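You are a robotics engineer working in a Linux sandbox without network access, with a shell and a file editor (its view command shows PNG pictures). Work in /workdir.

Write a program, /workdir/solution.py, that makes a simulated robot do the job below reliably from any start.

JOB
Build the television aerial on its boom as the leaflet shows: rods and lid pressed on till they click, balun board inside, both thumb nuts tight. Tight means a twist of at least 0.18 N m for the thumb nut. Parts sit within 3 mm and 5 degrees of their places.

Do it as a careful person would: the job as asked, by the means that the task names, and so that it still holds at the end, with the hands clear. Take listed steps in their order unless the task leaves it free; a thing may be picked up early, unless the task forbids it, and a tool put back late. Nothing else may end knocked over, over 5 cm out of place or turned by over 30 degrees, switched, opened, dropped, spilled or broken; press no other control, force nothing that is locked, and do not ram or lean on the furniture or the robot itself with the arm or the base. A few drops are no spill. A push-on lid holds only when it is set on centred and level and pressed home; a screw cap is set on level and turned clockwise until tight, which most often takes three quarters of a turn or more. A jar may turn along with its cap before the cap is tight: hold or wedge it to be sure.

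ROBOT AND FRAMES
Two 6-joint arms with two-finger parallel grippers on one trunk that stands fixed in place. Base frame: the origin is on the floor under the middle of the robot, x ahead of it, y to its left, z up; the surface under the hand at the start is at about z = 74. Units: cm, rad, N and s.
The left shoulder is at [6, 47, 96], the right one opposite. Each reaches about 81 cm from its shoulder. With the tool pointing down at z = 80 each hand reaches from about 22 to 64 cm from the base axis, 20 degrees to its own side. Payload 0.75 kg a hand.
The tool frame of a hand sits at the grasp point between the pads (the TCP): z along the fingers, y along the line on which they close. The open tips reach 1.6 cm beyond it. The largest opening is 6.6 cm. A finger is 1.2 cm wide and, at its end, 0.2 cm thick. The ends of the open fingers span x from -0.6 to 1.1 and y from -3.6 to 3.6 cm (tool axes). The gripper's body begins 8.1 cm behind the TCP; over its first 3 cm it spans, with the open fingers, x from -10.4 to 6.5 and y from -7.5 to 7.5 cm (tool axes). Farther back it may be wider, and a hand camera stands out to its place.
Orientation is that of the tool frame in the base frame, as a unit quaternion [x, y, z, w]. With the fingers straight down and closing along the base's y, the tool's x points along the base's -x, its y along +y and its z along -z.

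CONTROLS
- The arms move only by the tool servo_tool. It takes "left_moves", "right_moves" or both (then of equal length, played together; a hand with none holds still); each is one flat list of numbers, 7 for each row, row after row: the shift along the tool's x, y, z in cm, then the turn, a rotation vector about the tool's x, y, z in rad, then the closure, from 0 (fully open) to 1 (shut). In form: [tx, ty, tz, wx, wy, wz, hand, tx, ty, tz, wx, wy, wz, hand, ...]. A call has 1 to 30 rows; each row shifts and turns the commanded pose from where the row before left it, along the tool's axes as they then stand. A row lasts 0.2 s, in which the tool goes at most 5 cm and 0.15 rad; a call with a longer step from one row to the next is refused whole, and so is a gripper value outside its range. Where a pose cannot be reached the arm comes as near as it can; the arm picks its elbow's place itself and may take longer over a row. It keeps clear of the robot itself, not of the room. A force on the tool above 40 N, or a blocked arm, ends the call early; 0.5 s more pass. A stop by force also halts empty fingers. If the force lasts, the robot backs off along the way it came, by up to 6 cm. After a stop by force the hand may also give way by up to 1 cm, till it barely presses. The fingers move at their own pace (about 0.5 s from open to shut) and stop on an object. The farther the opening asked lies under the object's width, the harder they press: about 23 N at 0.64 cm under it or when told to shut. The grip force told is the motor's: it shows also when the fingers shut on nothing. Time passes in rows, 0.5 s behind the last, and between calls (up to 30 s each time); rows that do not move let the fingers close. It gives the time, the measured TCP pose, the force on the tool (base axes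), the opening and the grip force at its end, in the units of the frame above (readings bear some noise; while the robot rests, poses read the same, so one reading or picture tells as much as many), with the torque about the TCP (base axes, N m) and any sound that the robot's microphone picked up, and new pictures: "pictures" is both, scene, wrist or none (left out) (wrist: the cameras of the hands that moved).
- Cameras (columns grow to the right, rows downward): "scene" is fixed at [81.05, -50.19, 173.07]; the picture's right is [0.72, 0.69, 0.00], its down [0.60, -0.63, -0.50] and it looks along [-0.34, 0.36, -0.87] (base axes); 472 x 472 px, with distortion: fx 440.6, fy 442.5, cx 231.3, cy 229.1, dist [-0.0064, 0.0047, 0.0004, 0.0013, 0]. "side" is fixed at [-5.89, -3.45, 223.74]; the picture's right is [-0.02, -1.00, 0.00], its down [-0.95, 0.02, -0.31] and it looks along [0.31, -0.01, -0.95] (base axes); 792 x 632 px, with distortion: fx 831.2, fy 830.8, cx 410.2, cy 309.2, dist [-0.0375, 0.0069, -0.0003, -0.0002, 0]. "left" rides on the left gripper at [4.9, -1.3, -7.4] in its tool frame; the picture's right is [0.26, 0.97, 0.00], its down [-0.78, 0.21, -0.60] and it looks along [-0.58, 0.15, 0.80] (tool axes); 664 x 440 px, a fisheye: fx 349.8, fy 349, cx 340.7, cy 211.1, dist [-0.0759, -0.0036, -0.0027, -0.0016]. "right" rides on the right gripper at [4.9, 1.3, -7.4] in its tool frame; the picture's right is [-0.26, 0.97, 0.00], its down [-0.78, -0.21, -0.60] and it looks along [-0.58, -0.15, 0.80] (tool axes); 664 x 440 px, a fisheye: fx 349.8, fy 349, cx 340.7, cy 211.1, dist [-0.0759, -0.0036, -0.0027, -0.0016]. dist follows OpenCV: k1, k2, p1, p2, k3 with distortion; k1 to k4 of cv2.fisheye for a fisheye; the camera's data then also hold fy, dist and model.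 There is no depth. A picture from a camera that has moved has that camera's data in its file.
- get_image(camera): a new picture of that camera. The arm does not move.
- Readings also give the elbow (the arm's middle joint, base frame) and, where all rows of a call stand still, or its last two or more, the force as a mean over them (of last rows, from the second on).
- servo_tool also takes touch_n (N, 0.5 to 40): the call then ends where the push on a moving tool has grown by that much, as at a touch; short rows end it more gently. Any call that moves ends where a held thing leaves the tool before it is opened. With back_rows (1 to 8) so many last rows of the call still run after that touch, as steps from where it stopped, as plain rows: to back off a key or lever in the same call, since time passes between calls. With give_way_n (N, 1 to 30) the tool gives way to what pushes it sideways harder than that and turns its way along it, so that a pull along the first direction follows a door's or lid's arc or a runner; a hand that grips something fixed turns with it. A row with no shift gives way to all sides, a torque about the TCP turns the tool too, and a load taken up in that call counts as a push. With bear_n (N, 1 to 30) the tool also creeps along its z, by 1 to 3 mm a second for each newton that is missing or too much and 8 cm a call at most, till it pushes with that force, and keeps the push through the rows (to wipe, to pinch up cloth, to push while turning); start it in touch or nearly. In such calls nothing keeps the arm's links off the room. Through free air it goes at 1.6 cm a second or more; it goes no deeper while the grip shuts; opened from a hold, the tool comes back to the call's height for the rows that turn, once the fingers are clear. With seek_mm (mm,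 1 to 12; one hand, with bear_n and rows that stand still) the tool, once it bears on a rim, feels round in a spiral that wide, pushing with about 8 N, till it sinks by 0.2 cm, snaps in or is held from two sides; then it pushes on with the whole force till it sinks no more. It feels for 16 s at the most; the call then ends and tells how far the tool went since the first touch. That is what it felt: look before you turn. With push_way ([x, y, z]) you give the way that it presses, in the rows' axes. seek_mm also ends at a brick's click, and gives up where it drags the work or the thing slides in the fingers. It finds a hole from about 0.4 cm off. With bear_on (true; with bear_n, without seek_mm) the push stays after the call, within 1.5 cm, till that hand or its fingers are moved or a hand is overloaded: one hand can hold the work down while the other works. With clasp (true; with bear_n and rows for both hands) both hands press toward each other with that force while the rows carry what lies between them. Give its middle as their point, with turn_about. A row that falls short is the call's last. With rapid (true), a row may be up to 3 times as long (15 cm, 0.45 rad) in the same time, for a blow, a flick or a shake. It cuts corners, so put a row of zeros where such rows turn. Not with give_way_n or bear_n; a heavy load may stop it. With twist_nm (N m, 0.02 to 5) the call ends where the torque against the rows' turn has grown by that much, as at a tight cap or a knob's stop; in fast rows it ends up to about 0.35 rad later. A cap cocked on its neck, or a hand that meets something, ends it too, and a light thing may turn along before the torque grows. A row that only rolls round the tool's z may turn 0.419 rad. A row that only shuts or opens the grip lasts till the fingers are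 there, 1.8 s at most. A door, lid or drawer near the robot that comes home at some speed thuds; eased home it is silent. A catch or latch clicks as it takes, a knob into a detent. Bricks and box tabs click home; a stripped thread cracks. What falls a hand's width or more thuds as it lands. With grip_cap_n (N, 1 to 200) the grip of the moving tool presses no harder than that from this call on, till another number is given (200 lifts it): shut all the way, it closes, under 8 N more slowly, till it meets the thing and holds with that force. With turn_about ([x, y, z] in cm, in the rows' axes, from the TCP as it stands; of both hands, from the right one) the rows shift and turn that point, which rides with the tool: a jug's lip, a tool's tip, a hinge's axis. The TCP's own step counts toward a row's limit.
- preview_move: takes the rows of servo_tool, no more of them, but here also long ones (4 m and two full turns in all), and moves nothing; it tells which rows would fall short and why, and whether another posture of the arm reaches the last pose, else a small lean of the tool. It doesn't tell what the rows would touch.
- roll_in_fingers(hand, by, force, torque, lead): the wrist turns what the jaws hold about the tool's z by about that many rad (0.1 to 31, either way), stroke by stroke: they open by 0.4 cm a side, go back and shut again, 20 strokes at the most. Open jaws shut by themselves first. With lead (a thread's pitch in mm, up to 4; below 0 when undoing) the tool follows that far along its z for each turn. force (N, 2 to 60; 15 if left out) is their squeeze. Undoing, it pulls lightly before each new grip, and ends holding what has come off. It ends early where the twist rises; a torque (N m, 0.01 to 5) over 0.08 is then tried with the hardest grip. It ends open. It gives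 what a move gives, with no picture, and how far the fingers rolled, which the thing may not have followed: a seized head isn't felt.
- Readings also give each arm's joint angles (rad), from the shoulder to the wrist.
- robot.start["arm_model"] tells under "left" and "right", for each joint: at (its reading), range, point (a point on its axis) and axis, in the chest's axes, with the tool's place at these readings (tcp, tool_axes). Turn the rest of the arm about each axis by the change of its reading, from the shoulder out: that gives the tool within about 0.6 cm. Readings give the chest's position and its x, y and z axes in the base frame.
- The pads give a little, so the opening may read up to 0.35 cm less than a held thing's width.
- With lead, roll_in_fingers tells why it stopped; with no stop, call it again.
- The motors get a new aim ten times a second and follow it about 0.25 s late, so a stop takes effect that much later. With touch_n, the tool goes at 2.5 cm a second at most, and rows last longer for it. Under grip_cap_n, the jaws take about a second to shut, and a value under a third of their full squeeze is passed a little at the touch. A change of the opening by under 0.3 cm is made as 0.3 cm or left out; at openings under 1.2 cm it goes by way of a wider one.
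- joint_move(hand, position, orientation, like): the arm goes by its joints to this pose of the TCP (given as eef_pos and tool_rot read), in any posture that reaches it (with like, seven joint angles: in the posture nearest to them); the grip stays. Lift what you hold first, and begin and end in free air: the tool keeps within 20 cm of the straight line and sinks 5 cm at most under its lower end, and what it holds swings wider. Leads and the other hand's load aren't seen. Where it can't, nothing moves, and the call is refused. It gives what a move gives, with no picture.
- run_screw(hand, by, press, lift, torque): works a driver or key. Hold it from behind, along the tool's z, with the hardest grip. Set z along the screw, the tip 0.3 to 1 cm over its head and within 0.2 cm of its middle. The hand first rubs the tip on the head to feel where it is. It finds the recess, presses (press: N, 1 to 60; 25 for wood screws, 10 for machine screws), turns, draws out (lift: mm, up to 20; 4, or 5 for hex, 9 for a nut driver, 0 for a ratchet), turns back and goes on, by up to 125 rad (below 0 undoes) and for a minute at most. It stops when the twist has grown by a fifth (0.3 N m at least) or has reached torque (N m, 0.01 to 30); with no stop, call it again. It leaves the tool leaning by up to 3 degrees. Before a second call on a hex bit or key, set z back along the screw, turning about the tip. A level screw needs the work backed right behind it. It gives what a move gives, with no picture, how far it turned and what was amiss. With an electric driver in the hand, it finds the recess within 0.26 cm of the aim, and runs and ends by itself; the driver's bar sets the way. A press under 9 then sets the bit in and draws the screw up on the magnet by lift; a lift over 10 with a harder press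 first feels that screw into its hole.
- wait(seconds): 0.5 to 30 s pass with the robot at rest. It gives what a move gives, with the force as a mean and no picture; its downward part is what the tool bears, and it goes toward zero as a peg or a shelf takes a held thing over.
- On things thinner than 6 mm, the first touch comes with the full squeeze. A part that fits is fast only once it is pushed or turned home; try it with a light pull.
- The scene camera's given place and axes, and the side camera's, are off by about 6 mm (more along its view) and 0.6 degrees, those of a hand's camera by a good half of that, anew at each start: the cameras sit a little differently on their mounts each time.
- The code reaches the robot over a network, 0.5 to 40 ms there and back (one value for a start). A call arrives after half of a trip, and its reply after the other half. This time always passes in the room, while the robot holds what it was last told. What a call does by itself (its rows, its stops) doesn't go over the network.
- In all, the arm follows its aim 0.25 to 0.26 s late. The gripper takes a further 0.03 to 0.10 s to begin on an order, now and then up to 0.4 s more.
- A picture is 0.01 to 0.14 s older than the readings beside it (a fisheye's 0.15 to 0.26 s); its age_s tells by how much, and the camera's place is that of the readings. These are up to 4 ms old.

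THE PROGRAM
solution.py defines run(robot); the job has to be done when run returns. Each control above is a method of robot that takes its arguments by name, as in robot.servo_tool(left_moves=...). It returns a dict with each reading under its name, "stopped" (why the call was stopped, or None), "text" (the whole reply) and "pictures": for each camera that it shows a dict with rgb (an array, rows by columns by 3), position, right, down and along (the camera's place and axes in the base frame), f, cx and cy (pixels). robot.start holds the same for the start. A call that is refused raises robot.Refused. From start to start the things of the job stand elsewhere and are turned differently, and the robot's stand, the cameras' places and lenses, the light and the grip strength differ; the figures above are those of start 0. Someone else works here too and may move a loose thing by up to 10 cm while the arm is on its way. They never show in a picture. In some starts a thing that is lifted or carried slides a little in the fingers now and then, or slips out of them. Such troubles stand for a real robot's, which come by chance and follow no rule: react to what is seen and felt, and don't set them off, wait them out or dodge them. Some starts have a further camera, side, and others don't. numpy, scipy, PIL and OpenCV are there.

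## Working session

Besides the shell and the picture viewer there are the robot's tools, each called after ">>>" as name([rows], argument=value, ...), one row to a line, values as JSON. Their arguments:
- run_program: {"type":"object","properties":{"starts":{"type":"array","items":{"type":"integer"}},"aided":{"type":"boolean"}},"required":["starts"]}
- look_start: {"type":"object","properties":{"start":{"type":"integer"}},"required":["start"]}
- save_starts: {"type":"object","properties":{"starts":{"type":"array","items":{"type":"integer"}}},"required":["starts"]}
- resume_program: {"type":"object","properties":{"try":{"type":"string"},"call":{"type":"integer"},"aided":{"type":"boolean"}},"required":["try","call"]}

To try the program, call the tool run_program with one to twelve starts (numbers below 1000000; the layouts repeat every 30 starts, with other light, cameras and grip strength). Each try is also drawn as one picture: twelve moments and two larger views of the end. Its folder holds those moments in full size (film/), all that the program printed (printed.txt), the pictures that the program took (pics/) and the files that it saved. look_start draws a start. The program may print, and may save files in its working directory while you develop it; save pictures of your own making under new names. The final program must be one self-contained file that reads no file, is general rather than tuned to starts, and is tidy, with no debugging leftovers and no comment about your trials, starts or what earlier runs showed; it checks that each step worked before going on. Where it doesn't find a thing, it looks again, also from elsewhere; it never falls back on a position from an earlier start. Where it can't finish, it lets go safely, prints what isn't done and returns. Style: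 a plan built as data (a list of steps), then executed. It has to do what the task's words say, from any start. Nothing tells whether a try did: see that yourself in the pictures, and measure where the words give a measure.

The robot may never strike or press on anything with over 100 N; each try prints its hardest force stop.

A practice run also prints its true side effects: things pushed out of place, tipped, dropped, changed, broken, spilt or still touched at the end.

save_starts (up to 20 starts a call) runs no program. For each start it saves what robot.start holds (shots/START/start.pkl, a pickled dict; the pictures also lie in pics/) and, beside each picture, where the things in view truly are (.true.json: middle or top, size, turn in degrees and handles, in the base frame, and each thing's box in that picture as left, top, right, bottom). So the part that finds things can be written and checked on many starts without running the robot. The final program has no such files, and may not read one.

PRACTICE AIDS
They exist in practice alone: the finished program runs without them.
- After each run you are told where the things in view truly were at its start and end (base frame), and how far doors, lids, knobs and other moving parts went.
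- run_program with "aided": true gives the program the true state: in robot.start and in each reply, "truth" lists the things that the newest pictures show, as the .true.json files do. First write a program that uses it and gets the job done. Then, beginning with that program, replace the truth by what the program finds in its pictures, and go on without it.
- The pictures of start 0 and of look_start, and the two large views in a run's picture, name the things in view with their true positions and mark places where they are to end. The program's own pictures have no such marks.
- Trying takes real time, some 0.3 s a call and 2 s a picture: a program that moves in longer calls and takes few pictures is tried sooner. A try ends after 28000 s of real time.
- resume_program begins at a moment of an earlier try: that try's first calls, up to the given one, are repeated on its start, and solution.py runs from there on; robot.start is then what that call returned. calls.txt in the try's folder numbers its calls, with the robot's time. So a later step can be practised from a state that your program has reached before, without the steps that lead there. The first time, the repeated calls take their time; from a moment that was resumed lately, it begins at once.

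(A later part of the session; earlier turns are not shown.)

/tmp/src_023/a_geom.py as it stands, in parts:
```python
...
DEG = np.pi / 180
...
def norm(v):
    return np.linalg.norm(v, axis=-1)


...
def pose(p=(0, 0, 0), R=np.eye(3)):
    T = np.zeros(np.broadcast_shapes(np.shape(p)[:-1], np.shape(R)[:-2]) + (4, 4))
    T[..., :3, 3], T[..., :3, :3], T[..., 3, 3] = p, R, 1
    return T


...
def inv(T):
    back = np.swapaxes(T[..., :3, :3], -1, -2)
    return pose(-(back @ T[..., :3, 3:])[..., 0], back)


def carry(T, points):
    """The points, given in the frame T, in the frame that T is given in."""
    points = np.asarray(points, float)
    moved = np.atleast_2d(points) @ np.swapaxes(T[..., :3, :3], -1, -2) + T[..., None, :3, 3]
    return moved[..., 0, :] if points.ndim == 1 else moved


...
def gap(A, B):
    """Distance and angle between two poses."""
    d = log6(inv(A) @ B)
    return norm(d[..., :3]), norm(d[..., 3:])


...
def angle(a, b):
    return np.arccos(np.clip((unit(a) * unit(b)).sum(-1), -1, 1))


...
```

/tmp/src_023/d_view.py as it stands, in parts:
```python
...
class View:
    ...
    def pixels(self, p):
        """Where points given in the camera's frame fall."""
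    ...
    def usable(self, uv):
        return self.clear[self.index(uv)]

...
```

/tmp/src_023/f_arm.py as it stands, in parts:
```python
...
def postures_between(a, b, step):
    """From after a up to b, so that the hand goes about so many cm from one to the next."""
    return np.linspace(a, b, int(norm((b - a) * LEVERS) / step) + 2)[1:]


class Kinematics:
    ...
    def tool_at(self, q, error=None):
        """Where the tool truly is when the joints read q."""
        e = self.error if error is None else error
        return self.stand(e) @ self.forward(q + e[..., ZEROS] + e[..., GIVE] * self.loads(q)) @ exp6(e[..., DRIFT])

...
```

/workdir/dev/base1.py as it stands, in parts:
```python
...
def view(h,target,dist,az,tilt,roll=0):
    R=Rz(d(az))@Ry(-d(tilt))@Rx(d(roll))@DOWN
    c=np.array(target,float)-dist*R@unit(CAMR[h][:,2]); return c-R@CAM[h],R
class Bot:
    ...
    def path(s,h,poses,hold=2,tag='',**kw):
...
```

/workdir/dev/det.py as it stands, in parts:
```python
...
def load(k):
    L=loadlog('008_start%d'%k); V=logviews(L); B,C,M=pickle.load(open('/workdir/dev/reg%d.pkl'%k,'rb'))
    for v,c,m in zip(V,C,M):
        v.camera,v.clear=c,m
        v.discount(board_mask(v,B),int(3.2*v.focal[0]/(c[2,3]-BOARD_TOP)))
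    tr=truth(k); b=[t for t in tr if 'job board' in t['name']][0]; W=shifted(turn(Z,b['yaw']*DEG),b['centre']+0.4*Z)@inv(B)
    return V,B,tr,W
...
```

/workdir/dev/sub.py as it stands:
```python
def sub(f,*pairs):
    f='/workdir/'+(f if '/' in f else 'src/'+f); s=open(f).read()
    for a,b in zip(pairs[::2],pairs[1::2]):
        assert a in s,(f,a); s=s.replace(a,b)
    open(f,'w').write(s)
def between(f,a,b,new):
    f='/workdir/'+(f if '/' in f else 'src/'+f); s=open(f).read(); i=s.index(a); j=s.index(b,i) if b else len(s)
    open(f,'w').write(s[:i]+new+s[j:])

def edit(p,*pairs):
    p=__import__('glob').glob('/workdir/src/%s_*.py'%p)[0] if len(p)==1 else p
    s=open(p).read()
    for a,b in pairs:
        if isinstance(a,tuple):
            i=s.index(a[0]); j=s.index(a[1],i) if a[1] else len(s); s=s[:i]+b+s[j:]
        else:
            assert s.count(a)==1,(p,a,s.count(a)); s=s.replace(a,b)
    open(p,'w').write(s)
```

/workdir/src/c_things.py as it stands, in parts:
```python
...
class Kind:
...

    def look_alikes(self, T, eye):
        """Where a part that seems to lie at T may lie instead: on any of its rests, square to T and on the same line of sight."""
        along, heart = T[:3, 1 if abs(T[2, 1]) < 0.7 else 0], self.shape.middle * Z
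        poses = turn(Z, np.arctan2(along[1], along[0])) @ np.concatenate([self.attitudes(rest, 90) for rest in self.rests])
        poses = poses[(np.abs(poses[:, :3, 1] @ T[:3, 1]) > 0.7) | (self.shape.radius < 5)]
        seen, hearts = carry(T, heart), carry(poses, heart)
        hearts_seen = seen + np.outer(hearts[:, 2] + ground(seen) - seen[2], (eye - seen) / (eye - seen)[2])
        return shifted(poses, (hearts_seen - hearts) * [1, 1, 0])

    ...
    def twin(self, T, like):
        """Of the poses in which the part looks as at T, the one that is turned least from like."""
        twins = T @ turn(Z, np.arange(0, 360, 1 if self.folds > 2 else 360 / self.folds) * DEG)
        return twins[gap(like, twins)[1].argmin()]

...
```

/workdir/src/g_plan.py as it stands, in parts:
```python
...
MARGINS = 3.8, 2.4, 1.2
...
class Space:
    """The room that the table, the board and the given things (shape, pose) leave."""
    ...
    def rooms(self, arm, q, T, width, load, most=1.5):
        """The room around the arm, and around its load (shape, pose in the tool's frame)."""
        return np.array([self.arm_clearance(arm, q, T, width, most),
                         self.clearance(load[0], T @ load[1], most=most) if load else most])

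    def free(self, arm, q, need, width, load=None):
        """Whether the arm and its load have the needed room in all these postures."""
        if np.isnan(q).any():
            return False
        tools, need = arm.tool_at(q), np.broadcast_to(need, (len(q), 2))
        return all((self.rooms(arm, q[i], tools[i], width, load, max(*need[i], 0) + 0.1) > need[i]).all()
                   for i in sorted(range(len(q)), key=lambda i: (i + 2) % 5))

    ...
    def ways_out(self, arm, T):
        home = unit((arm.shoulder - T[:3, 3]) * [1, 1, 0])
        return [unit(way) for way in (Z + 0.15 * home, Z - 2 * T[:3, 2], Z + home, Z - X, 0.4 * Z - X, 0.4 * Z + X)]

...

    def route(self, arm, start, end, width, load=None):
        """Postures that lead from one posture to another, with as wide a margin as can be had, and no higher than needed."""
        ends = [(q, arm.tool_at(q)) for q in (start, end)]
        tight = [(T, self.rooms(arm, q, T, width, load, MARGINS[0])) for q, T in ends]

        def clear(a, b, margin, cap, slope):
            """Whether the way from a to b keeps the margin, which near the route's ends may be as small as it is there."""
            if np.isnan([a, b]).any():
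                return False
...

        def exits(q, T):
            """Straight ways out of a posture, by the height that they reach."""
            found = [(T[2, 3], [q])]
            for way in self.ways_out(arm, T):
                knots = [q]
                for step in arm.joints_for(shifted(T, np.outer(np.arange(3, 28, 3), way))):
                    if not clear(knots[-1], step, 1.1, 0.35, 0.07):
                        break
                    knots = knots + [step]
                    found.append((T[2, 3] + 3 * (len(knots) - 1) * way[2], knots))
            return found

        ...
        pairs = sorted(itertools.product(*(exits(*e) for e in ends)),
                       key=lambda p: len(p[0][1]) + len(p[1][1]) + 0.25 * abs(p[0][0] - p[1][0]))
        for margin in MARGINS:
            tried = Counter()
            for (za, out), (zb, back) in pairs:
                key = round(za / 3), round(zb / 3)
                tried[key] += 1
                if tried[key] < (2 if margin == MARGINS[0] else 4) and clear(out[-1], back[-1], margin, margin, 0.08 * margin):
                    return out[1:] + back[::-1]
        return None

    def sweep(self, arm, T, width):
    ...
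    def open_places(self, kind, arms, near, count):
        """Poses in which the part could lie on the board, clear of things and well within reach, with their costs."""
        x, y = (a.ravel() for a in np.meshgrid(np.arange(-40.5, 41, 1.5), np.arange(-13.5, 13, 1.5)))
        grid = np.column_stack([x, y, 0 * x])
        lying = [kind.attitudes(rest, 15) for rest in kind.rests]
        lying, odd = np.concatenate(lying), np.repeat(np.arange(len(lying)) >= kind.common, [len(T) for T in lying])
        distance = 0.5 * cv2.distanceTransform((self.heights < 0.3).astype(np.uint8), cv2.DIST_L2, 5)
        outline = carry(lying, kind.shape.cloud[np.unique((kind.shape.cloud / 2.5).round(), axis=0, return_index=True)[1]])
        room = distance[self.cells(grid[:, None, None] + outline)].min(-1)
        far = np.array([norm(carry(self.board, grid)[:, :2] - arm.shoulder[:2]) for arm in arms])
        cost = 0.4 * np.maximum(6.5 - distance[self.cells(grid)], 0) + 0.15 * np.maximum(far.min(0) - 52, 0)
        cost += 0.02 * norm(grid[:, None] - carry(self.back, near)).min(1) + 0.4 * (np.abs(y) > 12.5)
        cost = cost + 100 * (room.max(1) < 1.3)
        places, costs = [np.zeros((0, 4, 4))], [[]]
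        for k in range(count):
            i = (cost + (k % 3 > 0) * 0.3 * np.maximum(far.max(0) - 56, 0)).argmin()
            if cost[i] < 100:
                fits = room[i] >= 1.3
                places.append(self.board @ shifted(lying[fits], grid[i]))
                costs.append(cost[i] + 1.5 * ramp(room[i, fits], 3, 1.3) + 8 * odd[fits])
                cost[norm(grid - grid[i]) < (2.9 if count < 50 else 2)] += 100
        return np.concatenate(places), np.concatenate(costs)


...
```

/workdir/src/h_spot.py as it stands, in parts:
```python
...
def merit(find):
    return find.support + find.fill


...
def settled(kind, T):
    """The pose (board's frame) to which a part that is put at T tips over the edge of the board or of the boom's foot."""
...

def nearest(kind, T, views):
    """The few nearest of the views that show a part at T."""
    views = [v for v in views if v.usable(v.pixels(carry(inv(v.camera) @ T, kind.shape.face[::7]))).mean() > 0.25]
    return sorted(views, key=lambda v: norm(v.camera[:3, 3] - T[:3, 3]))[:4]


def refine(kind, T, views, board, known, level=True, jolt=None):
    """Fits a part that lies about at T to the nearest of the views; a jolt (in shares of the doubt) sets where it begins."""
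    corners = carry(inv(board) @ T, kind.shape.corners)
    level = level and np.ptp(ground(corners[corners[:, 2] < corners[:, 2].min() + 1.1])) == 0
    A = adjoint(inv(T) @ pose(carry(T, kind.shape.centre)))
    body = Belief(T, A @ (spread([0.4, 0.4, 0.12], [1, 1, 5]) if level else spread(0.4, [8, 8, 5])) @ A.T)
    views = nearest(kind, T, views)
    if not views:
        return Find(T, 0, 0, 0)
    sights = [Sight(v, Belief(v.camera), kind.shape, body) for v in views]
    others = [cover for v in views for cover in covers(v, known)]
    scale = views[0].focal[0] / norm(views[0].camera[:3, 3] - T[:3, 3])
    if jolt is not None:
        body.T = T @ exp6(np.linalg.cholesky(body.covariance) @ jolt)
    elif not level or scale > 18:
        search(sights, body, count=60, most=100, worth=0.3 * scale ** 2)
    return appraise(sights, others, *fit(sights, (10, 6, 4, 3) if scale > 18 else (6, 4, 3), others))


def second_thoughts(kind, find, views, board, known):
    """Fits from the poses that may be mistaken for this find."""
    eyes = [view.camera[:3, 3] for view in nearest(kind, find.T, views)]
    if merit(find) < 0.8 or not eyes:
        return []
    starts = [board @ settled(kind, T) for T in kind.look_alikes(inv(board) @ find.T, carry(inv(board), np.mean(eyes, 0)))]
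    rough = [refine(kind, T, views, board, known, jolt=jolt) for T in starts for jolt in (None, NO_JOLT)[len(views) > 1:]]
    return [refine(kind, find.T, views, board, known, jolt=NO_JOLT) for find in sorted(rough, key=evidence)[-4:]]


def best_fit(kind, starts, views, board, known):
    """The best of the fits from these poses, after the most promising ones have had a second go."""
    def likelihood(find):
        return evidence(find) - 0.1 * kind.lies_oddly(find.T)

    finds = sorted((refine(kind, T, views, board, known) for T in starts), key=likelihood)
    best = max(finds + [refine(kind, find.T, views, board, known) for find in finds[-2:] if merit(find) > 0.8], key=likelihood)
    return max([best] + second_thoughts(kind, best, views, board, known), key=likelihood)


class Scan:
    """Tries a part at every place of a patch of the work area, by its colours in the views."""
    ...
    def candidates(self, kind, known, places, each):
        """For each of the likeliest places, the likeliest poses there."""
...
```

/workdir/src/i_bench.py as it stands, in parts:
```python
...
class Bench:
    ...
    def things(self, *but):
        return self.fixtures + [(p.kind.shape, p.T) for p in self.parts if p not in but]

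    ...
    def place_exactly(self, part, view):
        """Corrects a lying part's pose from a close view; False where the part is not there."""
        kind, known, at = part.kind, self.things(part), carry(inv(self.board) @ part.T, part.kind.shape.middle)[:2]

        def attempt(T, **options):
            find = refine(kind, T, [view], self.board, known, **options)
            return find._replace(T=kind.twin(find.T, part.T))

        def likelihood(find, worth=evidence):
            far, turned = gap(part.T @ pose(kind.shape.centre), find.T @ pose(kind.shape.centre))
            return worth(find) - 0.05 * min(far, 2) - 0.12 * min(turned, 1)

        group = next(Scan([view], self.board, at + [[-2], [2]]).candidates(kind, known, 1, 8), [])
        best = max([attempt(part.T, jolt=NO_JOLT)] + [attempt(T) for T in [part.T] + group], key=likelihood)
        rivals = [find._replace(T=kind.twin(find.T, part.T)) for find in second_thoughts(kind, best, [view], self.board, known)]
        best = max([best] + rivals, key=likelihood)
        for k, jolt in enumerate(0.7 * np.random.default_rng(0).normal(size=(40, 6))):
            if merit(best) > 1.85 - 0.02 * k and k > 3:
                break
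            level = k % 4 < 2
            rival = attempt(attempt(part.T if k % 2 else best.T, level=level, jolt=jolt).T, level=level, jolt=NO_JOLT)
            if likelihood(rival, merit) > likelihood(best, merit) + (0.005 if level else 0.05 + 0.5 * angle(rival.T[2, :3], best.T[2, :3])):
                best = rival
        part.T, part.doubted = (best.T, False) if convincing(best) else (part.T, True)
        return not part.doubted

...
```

View /workdir/pics/m.png

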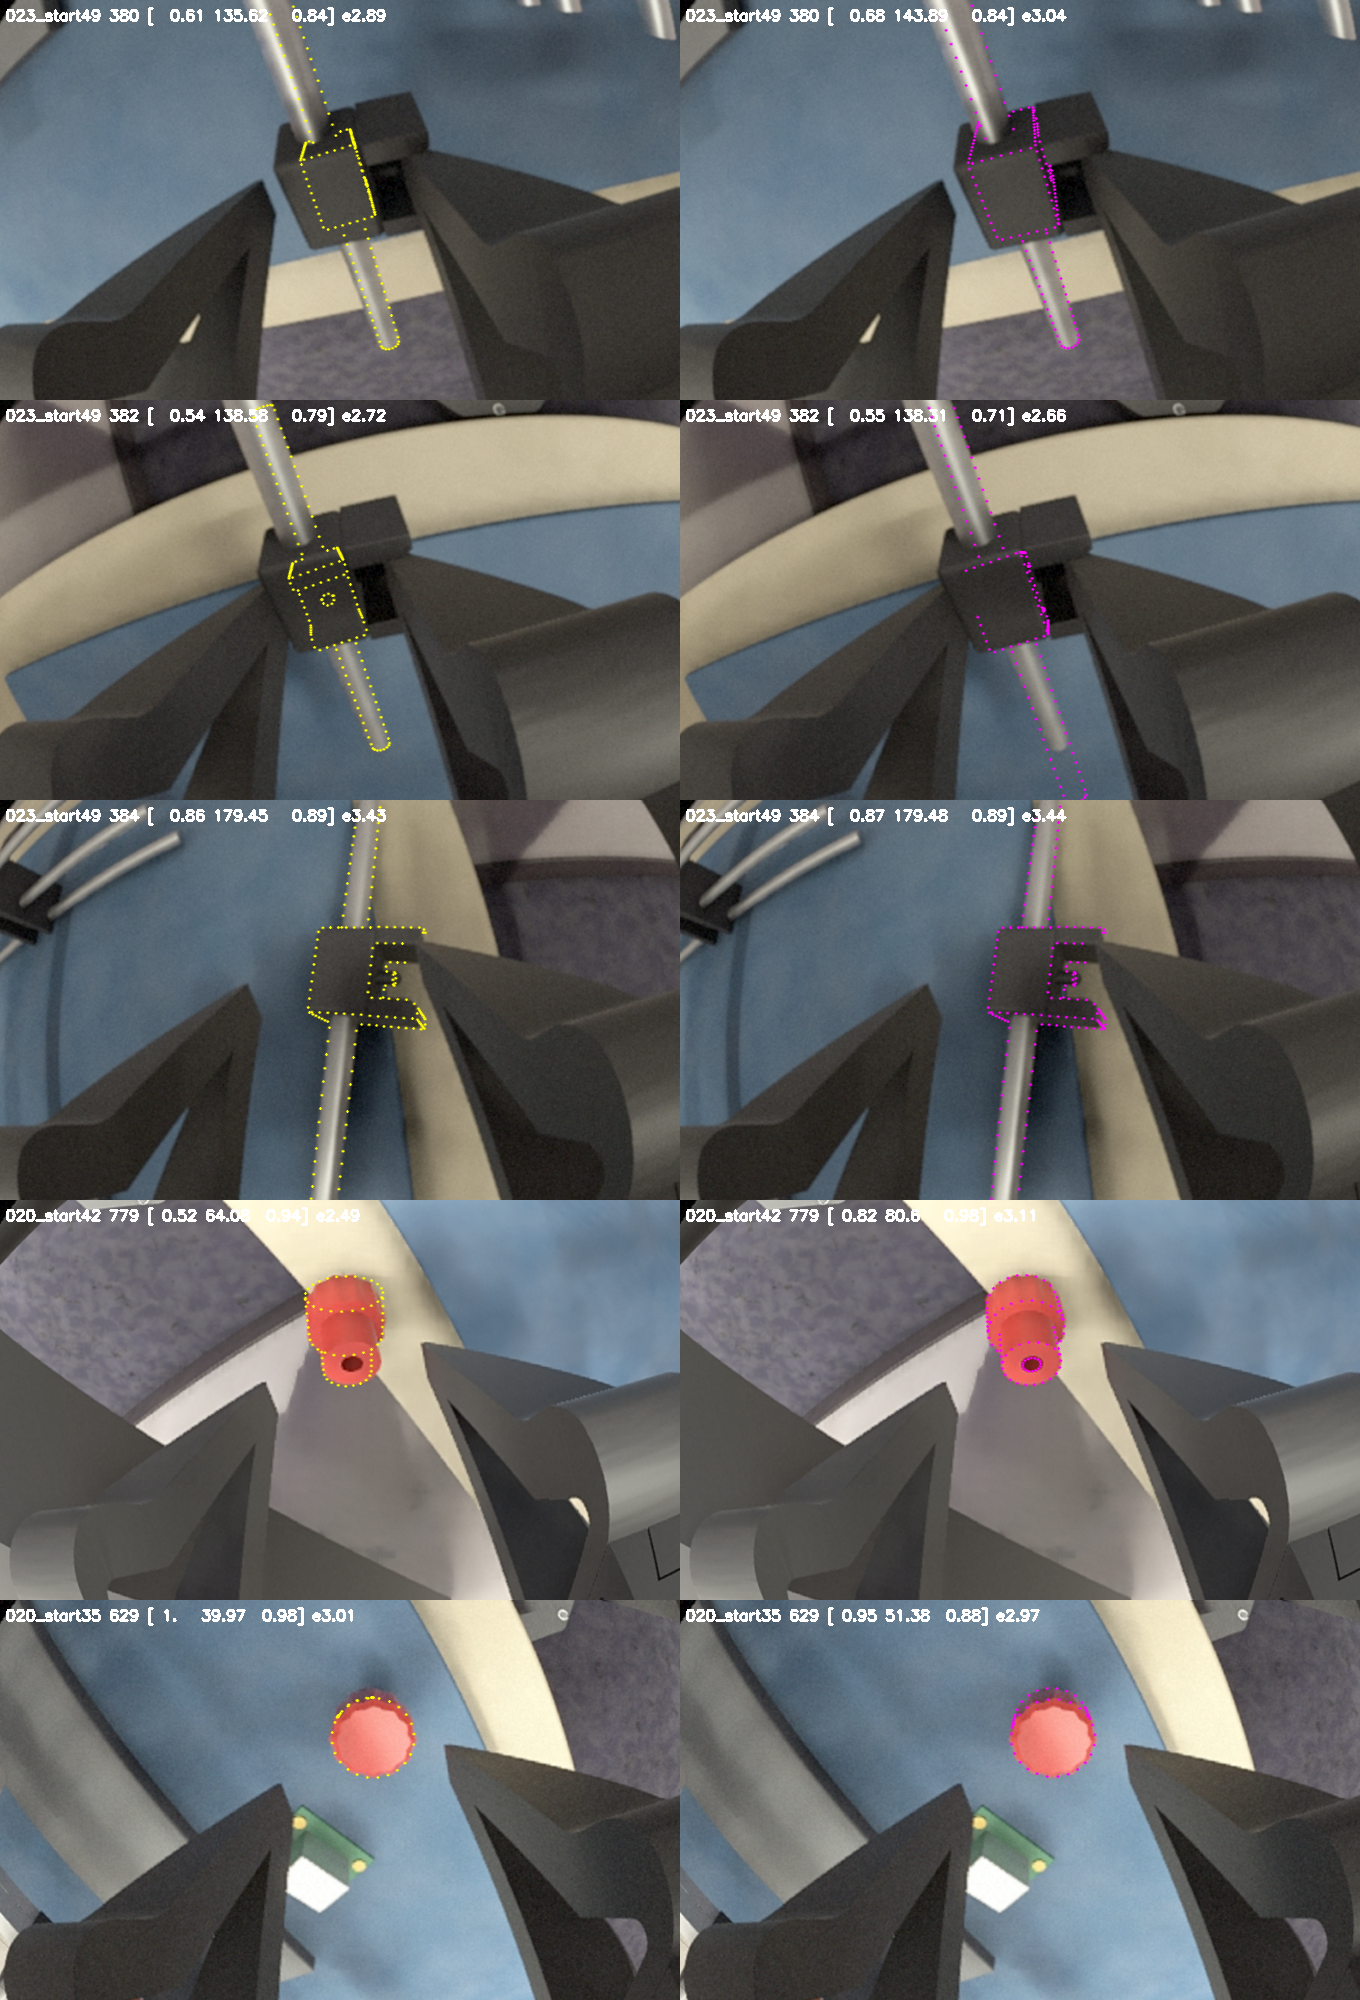

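```bash
cd /workdir && export OMP_NUM_THREADS=1 && python - <<'EOF'
import sys; sys.path.append('dev')
from sub import edit
edit('h',(('def nearest(','def refine('),''),("    views = nearest(kind, T, views)\n","""    views = [v for v in views if v.usable(v.pixels(carry(inv(v.camera) @ T, kind.shape.face[::7]))).mean() > 0.25]
    views = sorted(views, key=lambda v: norm(v.camera[:3, 3] - T[:3, 3]))[:4]
"""),(('def second_thoughts(','def best_fit('),'''def second_thoughts(kind, T, views, board, known, gaze=Z):
    """Fits from the poses that may be mistaken for T by one who looks along the gaze."""
    starts = [board @ settled(kind, P) for P in kind.look_alikes(inv(board) @ T, gaze @ board[:3, :3])]
    rough = [refine(kind, P, views, board, known, jolt=jolt) for P in starts for jolt in (None, NO_JOLT)[len(views) > 1:]]
    return [refine(kind, find.T, views, board, known, jolt=NO_JOLT) for find in sorted(rough, key=evidence)[-4:]]


'''),("max([best] + second_thoughts(kind, best, views, board, known), key=likelihood)","max([best] + (second_thoughts(kind, best.T, views, board, known) if merit(best) > 0.8 else []), key=likelihood)"))
edit('c',("def look_alikes(self, T, eye)","def look_alikes(self, T, gaze)"),("(eye - seen) / (eye - seen)[2])","gaze / gaze[2])"))
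edit('i',(("        kind, known, at = part.kind","        part.T, part.doubted = "),'''        kind, known, middle = part.kind, self.things(part), carry(part.T, part.kind.shape.middle)

        def attempt(T, **options):
            return refine(kind, T, [view], self.board, known, **options)

        def likelihood(find, worth=evidence):
            far, turned = gap(part.T @ pose(kind.shape.centre), kind.twin(find.T, part.T) @ pose(kind.shape.centre))
            return worth(find) - 0.05 * min(far, 2) - 0.12 * min(turned, 1)

        group = next(Scan([view], self.board, carry(inv(self.board), middle)[:2] + [[-2], [2]]).candidates(kind, known, 1, 8), [])
        best = max([attempt(part.T, jolt=NO_JOLT)] + [attempt(T) for T in [part.T] + group], key=likelihood)
        for T, gaze in (part.T, Z), (best.T, middle - view.camera[:3, 3]):
            best = max([best] + second_thoughts(kind, T, [view], self.board, known, gaze), key=likelihood)
        as_thought = gap(kind.twin(best.T, part.T), part.T)[1] < 40 * DEG
        for k, jolt in enumerate(0.7 * np.random.default_rng(0).normal(size=(40, 6))):
            if merit(best) > 1.85 - 0.02 * k and k > 3:
                break
            level, start = k % 4 < 2, part.T if k % 2 and as_thought else best.T
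            rival = attempt(attempt(start, level=level, jolt=jolt).T, level=level, jolt=NO_JOLT)
            tilt = angle(kind.twin(rival.T, best.T)[2, :3], best.T[2, :3])
            if likelihood(rival, merit) > likelihood(best, merit) + (0.005 if level else 0.05 + 0.5 * tilt):
                best = rival
'''),("part.T, part.doubted = (best.T, False) if","part.T, part.doubted = (kind.twin(best.T, part.T), False) if"))
EOF
(timeout 550 python dev/rests.py 024_start51 > /tmp/r51.txt 2>&1 & timeout 550 python dev/rests.py 024_start52 > /tmp/r52.txt 2>&1; wait); cat /tmp/r51.txt /tmp/r52.txt
```

```text
024_start51 36 lid 0 close ['0 0/0 0.98', '0 0/0 0.98', '0 0/0 0.98', '0 0/0 0.98'] 5.5 s
024_start51 48 lid 0 close ['0 0/0 1.00', '0 0/0 1.00', '0 0/0 1.00', '0 0/0 1.00'] 6.1 s
024_start51 63 lid 2 FAR [(2, '0.6 1', [0.96, 154.55, 0.87])] 2.4 s
024_start51 66 lid 2 close ['2 0/0 0.93', '2 0/0 0.93', '2 0/0 0.93', '2 0/0 0.93'] 6.6 s
024_start51 245 dipole 0 close ['0 0/0 0.84', '0 0/0 0.84', '0 0/0 0.84'] 6.6 s
024_start51 258 dipole 2 close ['2 0/0 0.82', '2 0/0 0.82', '2 0/0 0.82'] 4.7 s
024_start51 273 dipole 1 FAR [(1, '1.7 2', [0.62, 363.29, 0.83])] 4.3 s
024_start51 278 dipole 1 close ['1 0/0 0.83', '1 0/0 0.83', '1 0/0 0.83'] 6.2 s
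024_start51 294 dipole 2 close ['2 0/0 0.90', '2 0/0 0.90', '2 0/0 0.90'] 5.8 s
024_start51 307 dipole 0 FAR [(0, '0.8 1', [0.47, 593.69, 0.72])] 4.6 s
024_start51 312 reflector 0 close ['0 0/0 0.63', '0 0/0 0.63', '0 0/0 0.63', '0 0/0 0.63'] 12.9 s
024_start51 326 reflector 1 FAR [(1, '98.6 180', [0.68, 399.66, 0.77])] 1.8 s
024_start51 330 reflector 1 close ['1 3/2 0.41', '1 3/1 0.65', '1 3/1 0.65', '1 3/1 0.65'] 10.1 s
024_start51 344 reflector 0 FAR [] 1.0 s
024_start52 41 lid 0 close ['0 0/0 1.00', '0 0/0 1.00', '0 0/0 1.00', '0 0/0 1.00'] 5.9 s
024_start52 53 lid 2 FAR [(2, '27.5 179', [0.97, 158.39, 0.89])] 2.7 s
024_start52 55 lid 2 close ['2 0/0 0.98', '2 0/0 0.98', '2 0/0 0.98', '2 0/0 0.98'] 6.8 s
024_start52 70 lid 1 FAR [(0, '23.2 179', [0.96, 122.92, 0.96])] 3.6 s
024_start52 72 lid 1 close ['1 0/0 0.96', '1 0/0 0.96', '1 0/0 0.96', '1 0/0 0.96'] 7.7 s
024_start52 86 lid 1 close ['1 0/0 0.74', '1 0/0 0.73', '1 0/0 0.77', '1 0/0 0.72'] 5.5 s
024_start52 101 lid 3 FAR [(3, '26.2 180', [0.84, 137.13, 0.87])] 1.9 s
024_start52 103 lid 3 close ['3 26/180 0.84', '3 26/180 0.84', '3 26/180 0.84', '3 0/0 1.00'] 5.0 s
024_start52 119 lid 0 FAR [(0, '1.9 0', [0.99, 123.22, 0.9])] 2.8 s
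024_start52 121 dipole 0 close ['0 0/0 0.91', '0 0/0 0.90', '0 0/0 0.90'] 6.0 s
024_start52 133 dipole 0 close ['0 0/0 0.78', '0 0/0 0.78', '0 0/0 0.78'] 7.1 s
024_start52 145 dipole 2 close ['2 0/0 0.27', '2 0/0 0.42', '2 0/0 0.43'] 7.4 s
024_start52 164 dipole 1 FAR [(1, '1.8 1', [0.87, 515.17, 0.9])] 3.8 s
024_start52 166 dipole 1 close ['1 0/0 0.60', '1 0/0 0.60', '1 0/0 0.60'] 5.8 s
024_start52 176 dipole 2 close ['2 0/0 0.85', '2 0/0 0.85', '2 0/0 0.85'] 5.2 s
024_start52 188 dipole 0 FAR [(0, '1.7 1', [0.86, 620.24, 0.9])] 4.6 s
024_start52 191 reflector 0 close ['0 0/0 0.70', '0 0/0 0.70', '0 0/0 0.70', '0 0/0 0.70'] 10.2 s
024_start52 207 reflector 1 FAR [(1, '97.8 180', [0.59, 840.93, 0.85])] 3.2 s
024_start52 209 reflector 1 close ['1 0/0 0.67', '1 0/0 0.68', '1 0/0 0.66', '1 0/0 0.67'] 10.9 s
024_start52 224 reflector 0 FAR [(0, '1.7 1', [0.78, 592.47, 0.95])] 2.9 s
024_start52 226 reflector 0 close ['0 0/0 0.36', '0 0/0 0.41', '0 0/0 0.37', '0 1/0 0.41'] 4.8 s
024_start52 242 reflector 2 FAR [(3, '113.2 179', [0.64, 735.3, 0.83])] 3.1 s
024_start52 244 reflector 2 close ['2 13/4 0.75', '2 13/4 0.75', '2 13/4 0.75', '2 13/4 0.75'] 4.9 s
024_start52 259 reflector 0 FAR [(0, '3.2 0', [0.79, 551.68, 0.99])] 2.5 s
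```

```bash
cd /workdir && export OMP_NUM_THREADS=1 && (timeout 570 python dev/bex.py 1 019_start2 019_start10 019_start12 019_start16 > /tmp/a.txt 2>&1 & timeout 570 python dev/replay.py exact 023_start44 023_start46 023_start47 023_start48 023_start49 023_start50 020_start34 020_start35 020_start39 020_start42 > /tmp/b.txt 2>&1; wait); cat /tmp/a.txt; echo; cut -c1-110 /tmp/b.txt
```

```text
019_start2 856 reflector  [  0.69 278.09   0.91] ['True 2.2 0']
019_start2 894 thumb nut off [ 0.91 49.07  0.75] ['True 2.0 9']
019_start10 674 reflector  [  0.71 271.47   0.89] ['True 3.3 3']
019_start16 65 long rod off [  0.88 100.31   0.67] ['True 3.2 2']
019_start16 159 short rod no reference [  0.27 133.53   0.26]
019_start16 322 long rod off [  0.9  128.23   0.79] ['True 2.4 1', 'True 2.1 1']
bad 6 of 198 time 1.03

023_start44 36 long rod True [-1.1 -0.3 0.9|-0.9 0.1 -1.1] sup 0.87 fill 0.93 | was   exact True [0.3 2.4 -0.2
023_start44 72 short rod True [-0.0 0.1 -0.1|0.2 -0.4 2.7] sup 0.66 fill 0.89 | was   exact True [-4.6 -1.7 -0
023_start44 36 cases 47 s
023_start46 169 short rod True [1.1 -0.0 -0.1|-0.0 -2.4 -0.1] sup 0.88 fill 0.92 | was   exact True [0.4 1.2 -
023_start46 285 long rod True [-0.8 0.4 -1.4|1.3 3.8 0.7] sup 0.79 fill 0.89 | was   exact True [1.1 -1.9 -2.2
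023_start46 318 long rod False [0.0 0.0 0.0|0.0 0.0 0.0] sup 0.00 fill 0.00 | was 0.00 n 0 press on the four l
023_start46 432 thumb nut True [0.4 1.0 0.3|1.8 -0.6 -0.7] sup 0.89 fill 0.86 | was   exact True [0.8 1.3 0.1|
023_start46 571 reflector True [0.2 -0.3 1.3|0.1 -0.2 0.0] sup 0.69 fill 0.91 | was   exact True [-0.7 0.2 1.4
023_start46 36 cases 50 s
023_start47 317 long rod True [-0.1 -0.6 1.0|-0.2 0.0 -0.0] sup 0.90 fill 0.95 | was   exact True [-0.1 1.2 -2
023_start47 338 long rod True [4.0 0.2 0.1|0.0 -7.1 0.7] sup 0.91 fill 0.89 | was   exact True [-1.7 0.4 -0.5|
023_start47 32 cases 45 s
023_start48 64 short rod True [0.2 -0.5 1.0|-0.0 0.3 3.4] sup 0.66 fill 0.87 | was   exact True [-3.7 0.7 -0.6
023_start48 86 short rod False [0.0 0.0 0.0|0.0 0.0 0.0] sup 0.00 fill 0.05 | was  n 118 press on the four sho
023_start48 263 long rod True [-0.4 1.4 0.5|0.4 0.5 0.2] sup 0.92 fill 0.91 | was   exact True [0.2 -1.9 -0.6|
023_start48 362 long rod True [-0.2 -0.4 1.1|-0.8 -0.9 -0.4] sup 0.76 fill 0.90 | was   exact True [1.0 -0.3 -
023_start48 463 thumb nut True [-4.7 0.4 -1.2|2.5 3.0 -0.2] sup 0.81 fill 0.93 | was   exact True [7.3 2.0 2.3
023_start48 38 cases 59 s
023_start49 282 long rod True [-1.9 2.2 1.3|-0.5 0.6 -0.8] sup 0.81 fill 0.92 | was tly PICK long rod right at
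023_start49 313 long rod True [-0.2 -0.5 1.1|-0.2 0.4 -0.0] sup 0.89 fill 0.96 | was   exact True [-0.0 0.6 -2
023_start49 367 long rod True [-22.6 0.1 21.7|0.3 89.1 0.5] sup 0.90 fill 0.94 | was ly PICK long rod right at
023_start49 380 long rod True [3.2 12.3 25.7|12.2 -5.0 -0.8] sup 0.61 fill 0.83 | was  PICK long rod right at 
023_start49 382 long rod True [-2.5 9.3 12.1|173.9 -2.9 15.0] sup 0.57 fill 0.69 | was y PICK long rod right a
023_start49 390 long rod True [1.1 -0.1 0.3|0.2 -0.1 -0.7] sup 0.77 fill 0.90 | was   exact True [-1.5 0.7 -0.
023_start49 415 long rod True [0.1 0.5 -0.9|0.1 -0.2 0.0] sup 0.90 fill 0.94 | was   exact True [-0.4 1.1 -1.9
023_start49 610 lid True [0.0 0.8 -0.0|2.3 0.0 0.4] sup 0.98 fill 0.99 | was   exact True [-0.8 -0.5 1.3|0.0 -
023_start49 41 cases 68 s
023_start50 459 thumb nut True [0.0 -0.0 0.0|-0.0 -0.0 0.0] sup 0.31 fill 0.79 | was   exact True [-2.6 -0.0 -
023_start50 33 cases 51 s
020_start34 195 short rod False [0.0 0.0 0.0|0.0 0.0 0.0] sup 0.00 fill 0.00 | was 00 n 0 press on the four sh
020_start34 45 cases 66 s
020_start35 298 long rod False [0.0 0.0 0.0|0.0 0.0 0.0] sup 0.03 fill 0.16 | was 16 n 153 press on the four l
020_start35 304 long rod True [0.6 0.6 -1.3|1.2 0.2 0.6] sup 0.75 fill 0.90 | was   exact True [-0.3 0.1 -0.9|
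020_start35 371 long rod True [0.2 -1.0 -0.3|-0.4 -0.3 -0.2] sup 0.94 fill 0.92 | was   exact True [0.2 -1.5 -
020_start35 442 long rod True [0.1 0.8 -1.2|0.3 -0.0 -0.0] sup 0.92 fill 0.87 | was   exact True [-0.2 1.4 -1.
020_start35 629 thumb nut True [5.4 -5.6 3.4|-9.8 -9.2 0.2] sup 0.92 fill 0.88 | was PICK thumb nut right at [
020_start35 35 cases 56 s
020_start39 201 short rod False [0.0 0.0 0.0|0.0 0.0 0.0] sup 0.11 fill 0.12 | was  n 166 press on the four sh
020_start39 235 short rod True [0.1 -0.8 1.9|-0.3 0.6 0.1] sup 0.79 fill 0.62 | was   exact True [-1.0 1.8 -3.
020_start39 306 long rod True [1.9 -0.0 0.7|0.0 -4.4 -0.1] sup 0.65 fill 0.76 | was   exact True [-1.5 -0.8 -1
020_start39 378 long rod True [0.2 -0.8 1.8|-0.2 0.3 0.5] sup 0.70 fill 0.63 | was   exact True [-0.6 1.8 -3.0
020_start39 498 long rod True [0.0 -0.0 0.0|-0.0 0.0 -0.0] sup 0.81 fill 0.52 | was   exact True [-1.2 0.6 -0.
020_start39 36 cases 65 s
020_start42 425 long rod True [-0.9 0.7 0.1|0.0 -0.0 0.3] sup 0.77 fill 0.84 | was   exact True [2.3 -2.9 -0.4
020_start42 603 balun board False [0.0 0.0 0.0|0.0 0.0 0.0] sup 0.04 fill 0.13 | was 0.13 n 100 lay the balun 
020_start42 628 balun board False [0.0 0.0 0.0|0.0 0.0 0.0] sup 0.13 fill 0.28 | was  0.28 n 97 lay the balun 
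020_start42 779 thumb nut True [-22.2 -0.2 20.5|-10.0 85.6 -9.7] sup 0.83 fill 0.98 | was CK thumb nut right a
020_start42 38 cases 59 s
```

```bash
cd /workdir && cat dev/dry.py dev/dr.sh dev/stub.py; cat dev/drops2.py | head -30
```

```text
# dry run: kinematic robot, true layout, perfect perception
__name__='x'; exec(open('/workdir/dev/plantest.py').read())
class Robot:
    class Refused(Exception): pass
    def __init__(s,k):
        s.start=loadstart(k); s.r=dict(s.start); s.K={h:Kinematics(s.start,h) for h in('left','right')}; s.T={h:s.K[h].read_pose(s.start) for h in s.K}; s.t=0; s.w={h:6.6 for h in s.K}
    def rep(s):
        r=dict(s.r,t=s.t,heard='snap',**{h+'_mean force':[0,0,0] for h in s.T})
        for h in s.T:
            q=s.K[h].inverse(s.T[h]); q=q+SAG*s.K[h].loads(q); T=s.K[h].forward(q); r[h+'_width']=s.w[h]
            r[h+'_eef_pos']=T[:3,3].tolist(); r[h+'_tool_rot']=Rotation.from_matrix(T[:3,:3]).as_quat().tolist(); r[h+'_joint angles']=np.insert(q,2,0).tolist()
        return r
    def servo_tool(s,**kw):
        for h in s.T:
            if h+'_moves' in kw:
                R=np.reshape(kw[h+'_moves'],(-1,7)); assert 0<len(R)<=30 and np.isfinite(R).all(); s.t+=0.2*len(R)+0.5
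                for r in R: assert np.linalg.norm(r[:3])<=5 and (np.linalg.norm(r[3:6])<=0.15 or norm(r[:5])==0) and 0<=r[6]<=1,r; s.T[h]=s.T[h]@exp6(r[:6])
                s.w[h]=max(6.6*(1-r[6]),W[0] if r[6]==1 else 0)
        s.n=getattr(s,'n',0)+(abs(R[:,5].sum()) if 'twist_nm' in kw else 0); r=s.rep()
        if s.n>40: s.n=0; r['stopped']='twist'
        for h in s.T: r[h+'_wrist_torque']=[0,0,.4 if len(R)==1 else .07]
        return r
    def joint_move(s,hand,position,orientation,like=None): s.T[hand]=pose(position,Rotation.from_quat(orientation).as_matrix()); s.t+=.7; return dict(s.rep(),stopped=None)
    def roll_in_fingers(s,**kw): return s.rep()
    def get_image(s,camera): return dict(pictures={camera:s.start['pictures'][camera]})
refine=lambda kind,T,*a,**k:Find(T,1,1,1); H=[]; FRICTION=FRICTION*0; BINDING=BINDING*0; W=[0]
hook(Builder,'pick'); _p=Builder.pick
def pick(b,part,hop): H.append(part.kind.name[0]+hop.arm.side[0].upper()+'%d%d'%(lean(part.T@hop.grasp.T)/10+.5,lean(hop.target@hop.grasp.T)/10+.5)+('m' if hop.grasp.width<1 else '')+('s%d'%round(hop.grasp.skew/DEG) if hop.grasp.skew else '')+('*' if hop.target[2,3]>78 else '')); W[0]=hop.grasp.width; _p(b,part,hop)
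Builder.pick=pick
_mr=Builder.make_room
def mr(b,step): pickle.dump(snapshot(b),open('/tmp/stuck%d.pkl'%k,'wb')); H.append('ROOM'); return _mr(b,step)
Builder.make_room=mr
Bench.calibrate=lambda *a:0; Bench.picture=staticmethod(lambda arm:arm.stand_still()); Bench.look=lambda s,arm,view=None,held=None:view or arm.stand_still(); Bench.sightings=lambda s,v,spots:0*spots[:,0]; Bench.place_exactly=lambda *a:True; Bench.find_hold=staticmethod(lambda arm,view,kind,hold:Find(hold,1,1,1)); Bench.find_on_seat=lambda s,part,view,seat:Find(seat,1,100,1)
GONE=[]; _cd=Builder.clear_doubts
def cd(b): GONE.extend(p for p in b.bench.parts if p.doubted); _cd(b)
Builder.clear_doubts=cd
_fb,_fl=find_board,find_leaflet
for k in map(int,sys.argv[1:]):
    B,P=layout(k); B0=_fb(View(loadstart(k)['pictures']['scene']))[0]; find_board=lambda v:(B,1); find_leaflet=lambda v,b:(B@inv(B0)@_fl(v,B0)[0],1)
    def stock(s,*a): s.parts=s.parts+GONE[:] if s.parts else [Part(p[0],p[1]) for p in P]; [setattr(p,'doubted',False) for p in GONE]; GONE.clear(); return []
    Bench.take_stock=stock; r=Robot(k); t=time.time(); out=[]; print=lambda *a:out.append(' '.join(map(str,a))) if isinstance(a[0],str) and a[0] not in('seen','above','down','below','press','FITTED','at','rolled','felt','stroke stop','twists','sweep') else 0
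    run(r); _print(k,'sim %.0f cpu %.0f'%(r.t,time.time()-t),len(H),' '.join(H),[o[:90] for o in out[:3]+out[3:][-1:]],flush=True); H.clear()
export OMP_NUM_THREADS=1; cd /workdir; echo "$@" | tr ' ' '\n' | xargs -P 2 -n 1 python3 dev/dry.py 2>&1 | sort -n
import sys,runpy,pickle,numpy as np,os
os.chdir('/tmp'); G=runpy.run_path('/workdir/solution.py'); Rotation=G['Rotation']
class Robot:
    class Refused(Exception): pass
    def __init__(s,k):
        s.start=pickle.load(open('/workdir/shots/%d/start.pkl'%k,'rb')); s.r=dict(s.start); s.K={h:G['Kinematics'](s.start,h) for h in('left','right')}; s.T={h:s.K[h].read_pose(s.start) for h in s.K}; s.t=0
    def rep(s):
        r=dict(s.r,pictures={},t=s.t)
        for h in s.T: r[h+'_eef_pos']=s.T[h][:3,3].tolist(); r[h+'_tool_rot']=Rotation.from_matrix(s.T[h][:3,:3]).as_quat().tolist()
        return r
    def servo_tool(s,**kw):
        for h in s.T:
            if h+'_moves' in kw:
                R=np.reshape(kw[h+'_moves'],(-1,7)); assert len(R)<=30 and np.isfinite(R).all(); s.t+=0.2*len(R)+0.5
                for r in R: assert np.linalg.norm(r[:3])<=5 and np.linalg.norm(r[3:6])<=0.15,r; s.T[h]=s.T[h]@G['exp6'](r[:6])
        return s.rep()
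    def joint_move(s,hand,position,orientation,like=None): s.T[hand]=G['pose'](position,Rotation.from_quat(orientation).as_matrix()); return s.rep()
    def get_image(s,camera): return dict(pictures={camera:s.start['pictures'][camera]})
for k in sys.argv[1:]:
    r=Robot(int(k)); G['run'](r); print('time',r.t)
exec(open('/workdir/dev/lib.py').read())
for d in sorted(glob.glob('/workdir/runs/*/trace.txt')):
    run=d.split('/')[-2]
    if sys.argv[1:] and not any(run.startswith(a) for a in sys.argv[1:]): continue
    T=open(d).read().splitlines(); idx=[k for k,l in enumerate(T) if 'held thing left' in l]
    if not idx: continue
    L=pickle.load(open(d.replace('trace.txt','log.pkl'),'rb'))
    for k in idx:
        n=int(T[k].split()[0]); pick=[l for l in T[:k] if 'PICK' in l][-1]; side=pick.split(' at ')[0].split()[-1]
        a,r=L[n-1]['r'],L[n]['r']; p0,p1=np.array(a[side+'_eef_pos']),np.array(r[side+'_eef_pos']); rows=np.reshape(L[n]['args'][side+'_moves'],(-1,7)); m=int(T[k].split('row ')[1].split()[0])
        _print(run,n,pick.split('PICK ')[1],'| from',p0.round(),'d',(p1-p0).round(1),'dt %.1f'%(r['t']-a['t']),'row',m,'of',len(rows),'path %.1f'%norm(rows[:m,:3]).sum(), 'rise',norm(rows[:m,:3]).round(1))
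```

```bash
cd /workdir && export OMP_NUM_THREADS=1 && python - <<'EOF'
import sys; sys.path.append('dev')
from sub import edit
edit('g',(('    def route(self','        def exits('),'''    def brink(self, load, T):
        """How far a load, with the tool at T, has ventured toward the table's front or ends, where it might fall off."""
        p = carry(self.back @ T @ load[1], load[0].middle)
        return np.maximum(np.maximum(np.abs(p[..., 0]) - 44, -p[..., 1] - 11), 0)

    def route(self, arm, start, end, width, load=None, wary=True):
        """Postures that lead from one posture to another, with as wide a margin as can be had, and no higher than needed.

        Where it can be, a load is kept as well over the table as it is at the route's ends."""
        ends, wary = [(q, arm.tool_at(q)) for q in (start, end)], wary and bool(load)
        tight = [(T, self.rooms(arm, q, T, width, load, MARGINS[0])) for q, T in ends]

        def clear(a, b, margin, cap, slope):
            """Whether the way from a to b keeps the margin, which near the route's ends may be as small as it is there."""
            if np.isnan([a, b]).any():
                return False
            q, need = postures_between(a, b, 2.5), margin * np.array([1, 0.8])
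            tools, venture = arm.tool_at(q), 0
            for T, room in tight:
                far, turned = gap(tools, T)
                need = np.minimum(need, np.minimum(room, cap) - 0.1 + slope * np.maximum(far + 8 * turned - 1, 0)[:, None])
                venture = wary and np.maximum(venture, self.brink(load, T) - 0.1 * norm(tools[:, :2, 3] - T[:2, 3]))
            return not (wary and (self.brink(load, tools) > venture + 1.5).any()) and self.free(arm, q, need, width, load)

'''),("""                    return out[1:] + back[::-1]
        return None
""","""                    return out[1:] + back[::-1]
        return self.route(arm, start, end, width, load, False) if wary else None
"""),("+ 0.4 * (np.abs(y) > 12.5)","+ 0.4 * (y > 12.5) + 0.25 * np.maximum(-y - 10.5, 0)"),
("(Z + 0.15 * home, Z - 2 * T[:3, 2], Z + home, Z - X, 0.4 * Z - X, 0.4 * Z + X)]","(Z + 0.15 * home, Z - 2 * T[:3, 2], Z + home, Z + 0.3 * X, Z - X, 0.4 * Z - X, 0.4 * Z + X)]"))
s=open('dev/dry.py').read()
s=s.replace("_fb,_fl=find_board","""_rt=Space.route
def rt(s,arm,a,b,w,load=None,wary=True):
    r=_rt(s,arm,a,b,w,load,wary and not os.environ.get('BOLD'))
    if load and r and wary:
        q=np.vstack([postures_between(u,v,2) for u,v in zip([a]+r,r)]); k=s.brink(load,arm.tool_at(q)); e=s.brink(load,arm.tool_at(np.array([a,b]))).max()
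        if k.max()>e+1.6: H.append('BRINK%.0f/%.0f'%(k.max(),e))
    return r
Space.route=rt
_fb,_fl=find_board""")
open('dev/dry.py','w').write(s)
EOF
BOLD=1 sh dev/dr.sh 0 1 3 6 | cut -c1-400; sh dev/dr.sh 0 1 3 6 | cut -c1-400
```

```text
0 sim 1000 cpu 84 38 lL11 lR11m sL45 sL00* sR45 BRINK5/2 sL00* sR45 sL00* sR00 sR45 sL00* lR22* lR54 BRINK6/0 lR11* lL45 BRINK8/0 lL11* lR00 lR54 lR33* dL54 dR33 dR63* BRINK4/1 tL11 BRINK6/3 tL45 tR00* bL11 bR00* lL11 lR00* rR00* tR11 tR54 tR00* []
1 sim 940 cpu 99 34 lL33m BRINK4/1 tR54 sL54 sL00* sR45 BRINK3/1 sL00* sL54 sL00* sR45 BRINK3/1 sL00* lL00* lR00 lR54 BRINK3/0 lR11* lL00 lR54 lR33* lR44m lR54 lR44* dL44 dR00* tR00* bL11 bR00* lL00 lR00* rR00* tR54 tR00* []
3 sim 1010 cpu 85 38 tR00 lR22 sR54 sL00* sR00 sL54 sL11* sR11 BRINK4/3 sR45 BRINK2/0 sR22* sR11 sL54 BRINK7/3 sL11* lR00* lR44* lR00 lR54 BRINK2/0 lR00* lR00 lR54 lR11* dL54 dR63* tR54 tR00* bL11 bR00* lL00 lR11* rR00* tR00 tR54 BRINK3/0 tR00* []
6 sim 1012 cpu 61 42 lL11m sR00 sL11* sL54 sL00* sR45 BRINK5/3 sL00* sR00 sL54 sL11* lL54 BRINK8/1 lR11* lL44m BRINK3/1 lL22* lR11 lR54 BRINK2/0 lR33* lR33 lR54 BRINK5/0 lR44* BRINK2/0 dL00 dL44 dR00* tR00* bL22 BRINK2/0 bL11 bR00* lL22 BRINK6/4 lR00* rR00* tR00 tR54 BRINK6/0 tR00* []
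0 sim 1001 cpu 62 34 lL11 lR11m sL45 sL00* sR45 sL00* sR45 sL00* sR00 sR45 sL00* lR22* lR54 lR11* lL45 BRINK8/0 lL11* lR00 lR54 lR33* dL54 dR33 dR63* tL11 tL45 tR00* bL11 bR00* lL11 lR00* rR00* tR11 tR54 tR00* []
1 sim 941 cpu 74 30 lL33m tR54 sL54 sL00* sR45 sL00* sL54 sL00* sR45 sL00* lL00* lR00 lR54 lR11* lL00 lR54 lR33* lR44m lR54 lR44* dL44 dR00* tR00* bL11 bR00* lL00 lR00* rR00* tR54 tR00* []
3 sim 1011 cpu 75 33 tR00 lR22 sR54 sL00* sR00 sL54 sL11* sR11 sR45 sR22* sR11 sL54 sL11* lR00* lR44* lR00 lR54 lR00* lR00 lR54 lR11* dL54 dR63* tR54 tR00* bL11 bR00* lL00 lR11* rR00* tR00 tR54 tR00* []
6 sim 1012 cpu 52 33 lL11m sR00 sL11* sL54 sL00* sR45 sL00* sR00 sL54 sL11* lL54 lR11* lL44m lL22* lR11 lR54 lR33* lR33 lR54 lR44* dL00 dL44 dR00* tR00* bL22 bL11 bR00* lL22 lR00* rR00* tR00 tR54 tR00* []
```

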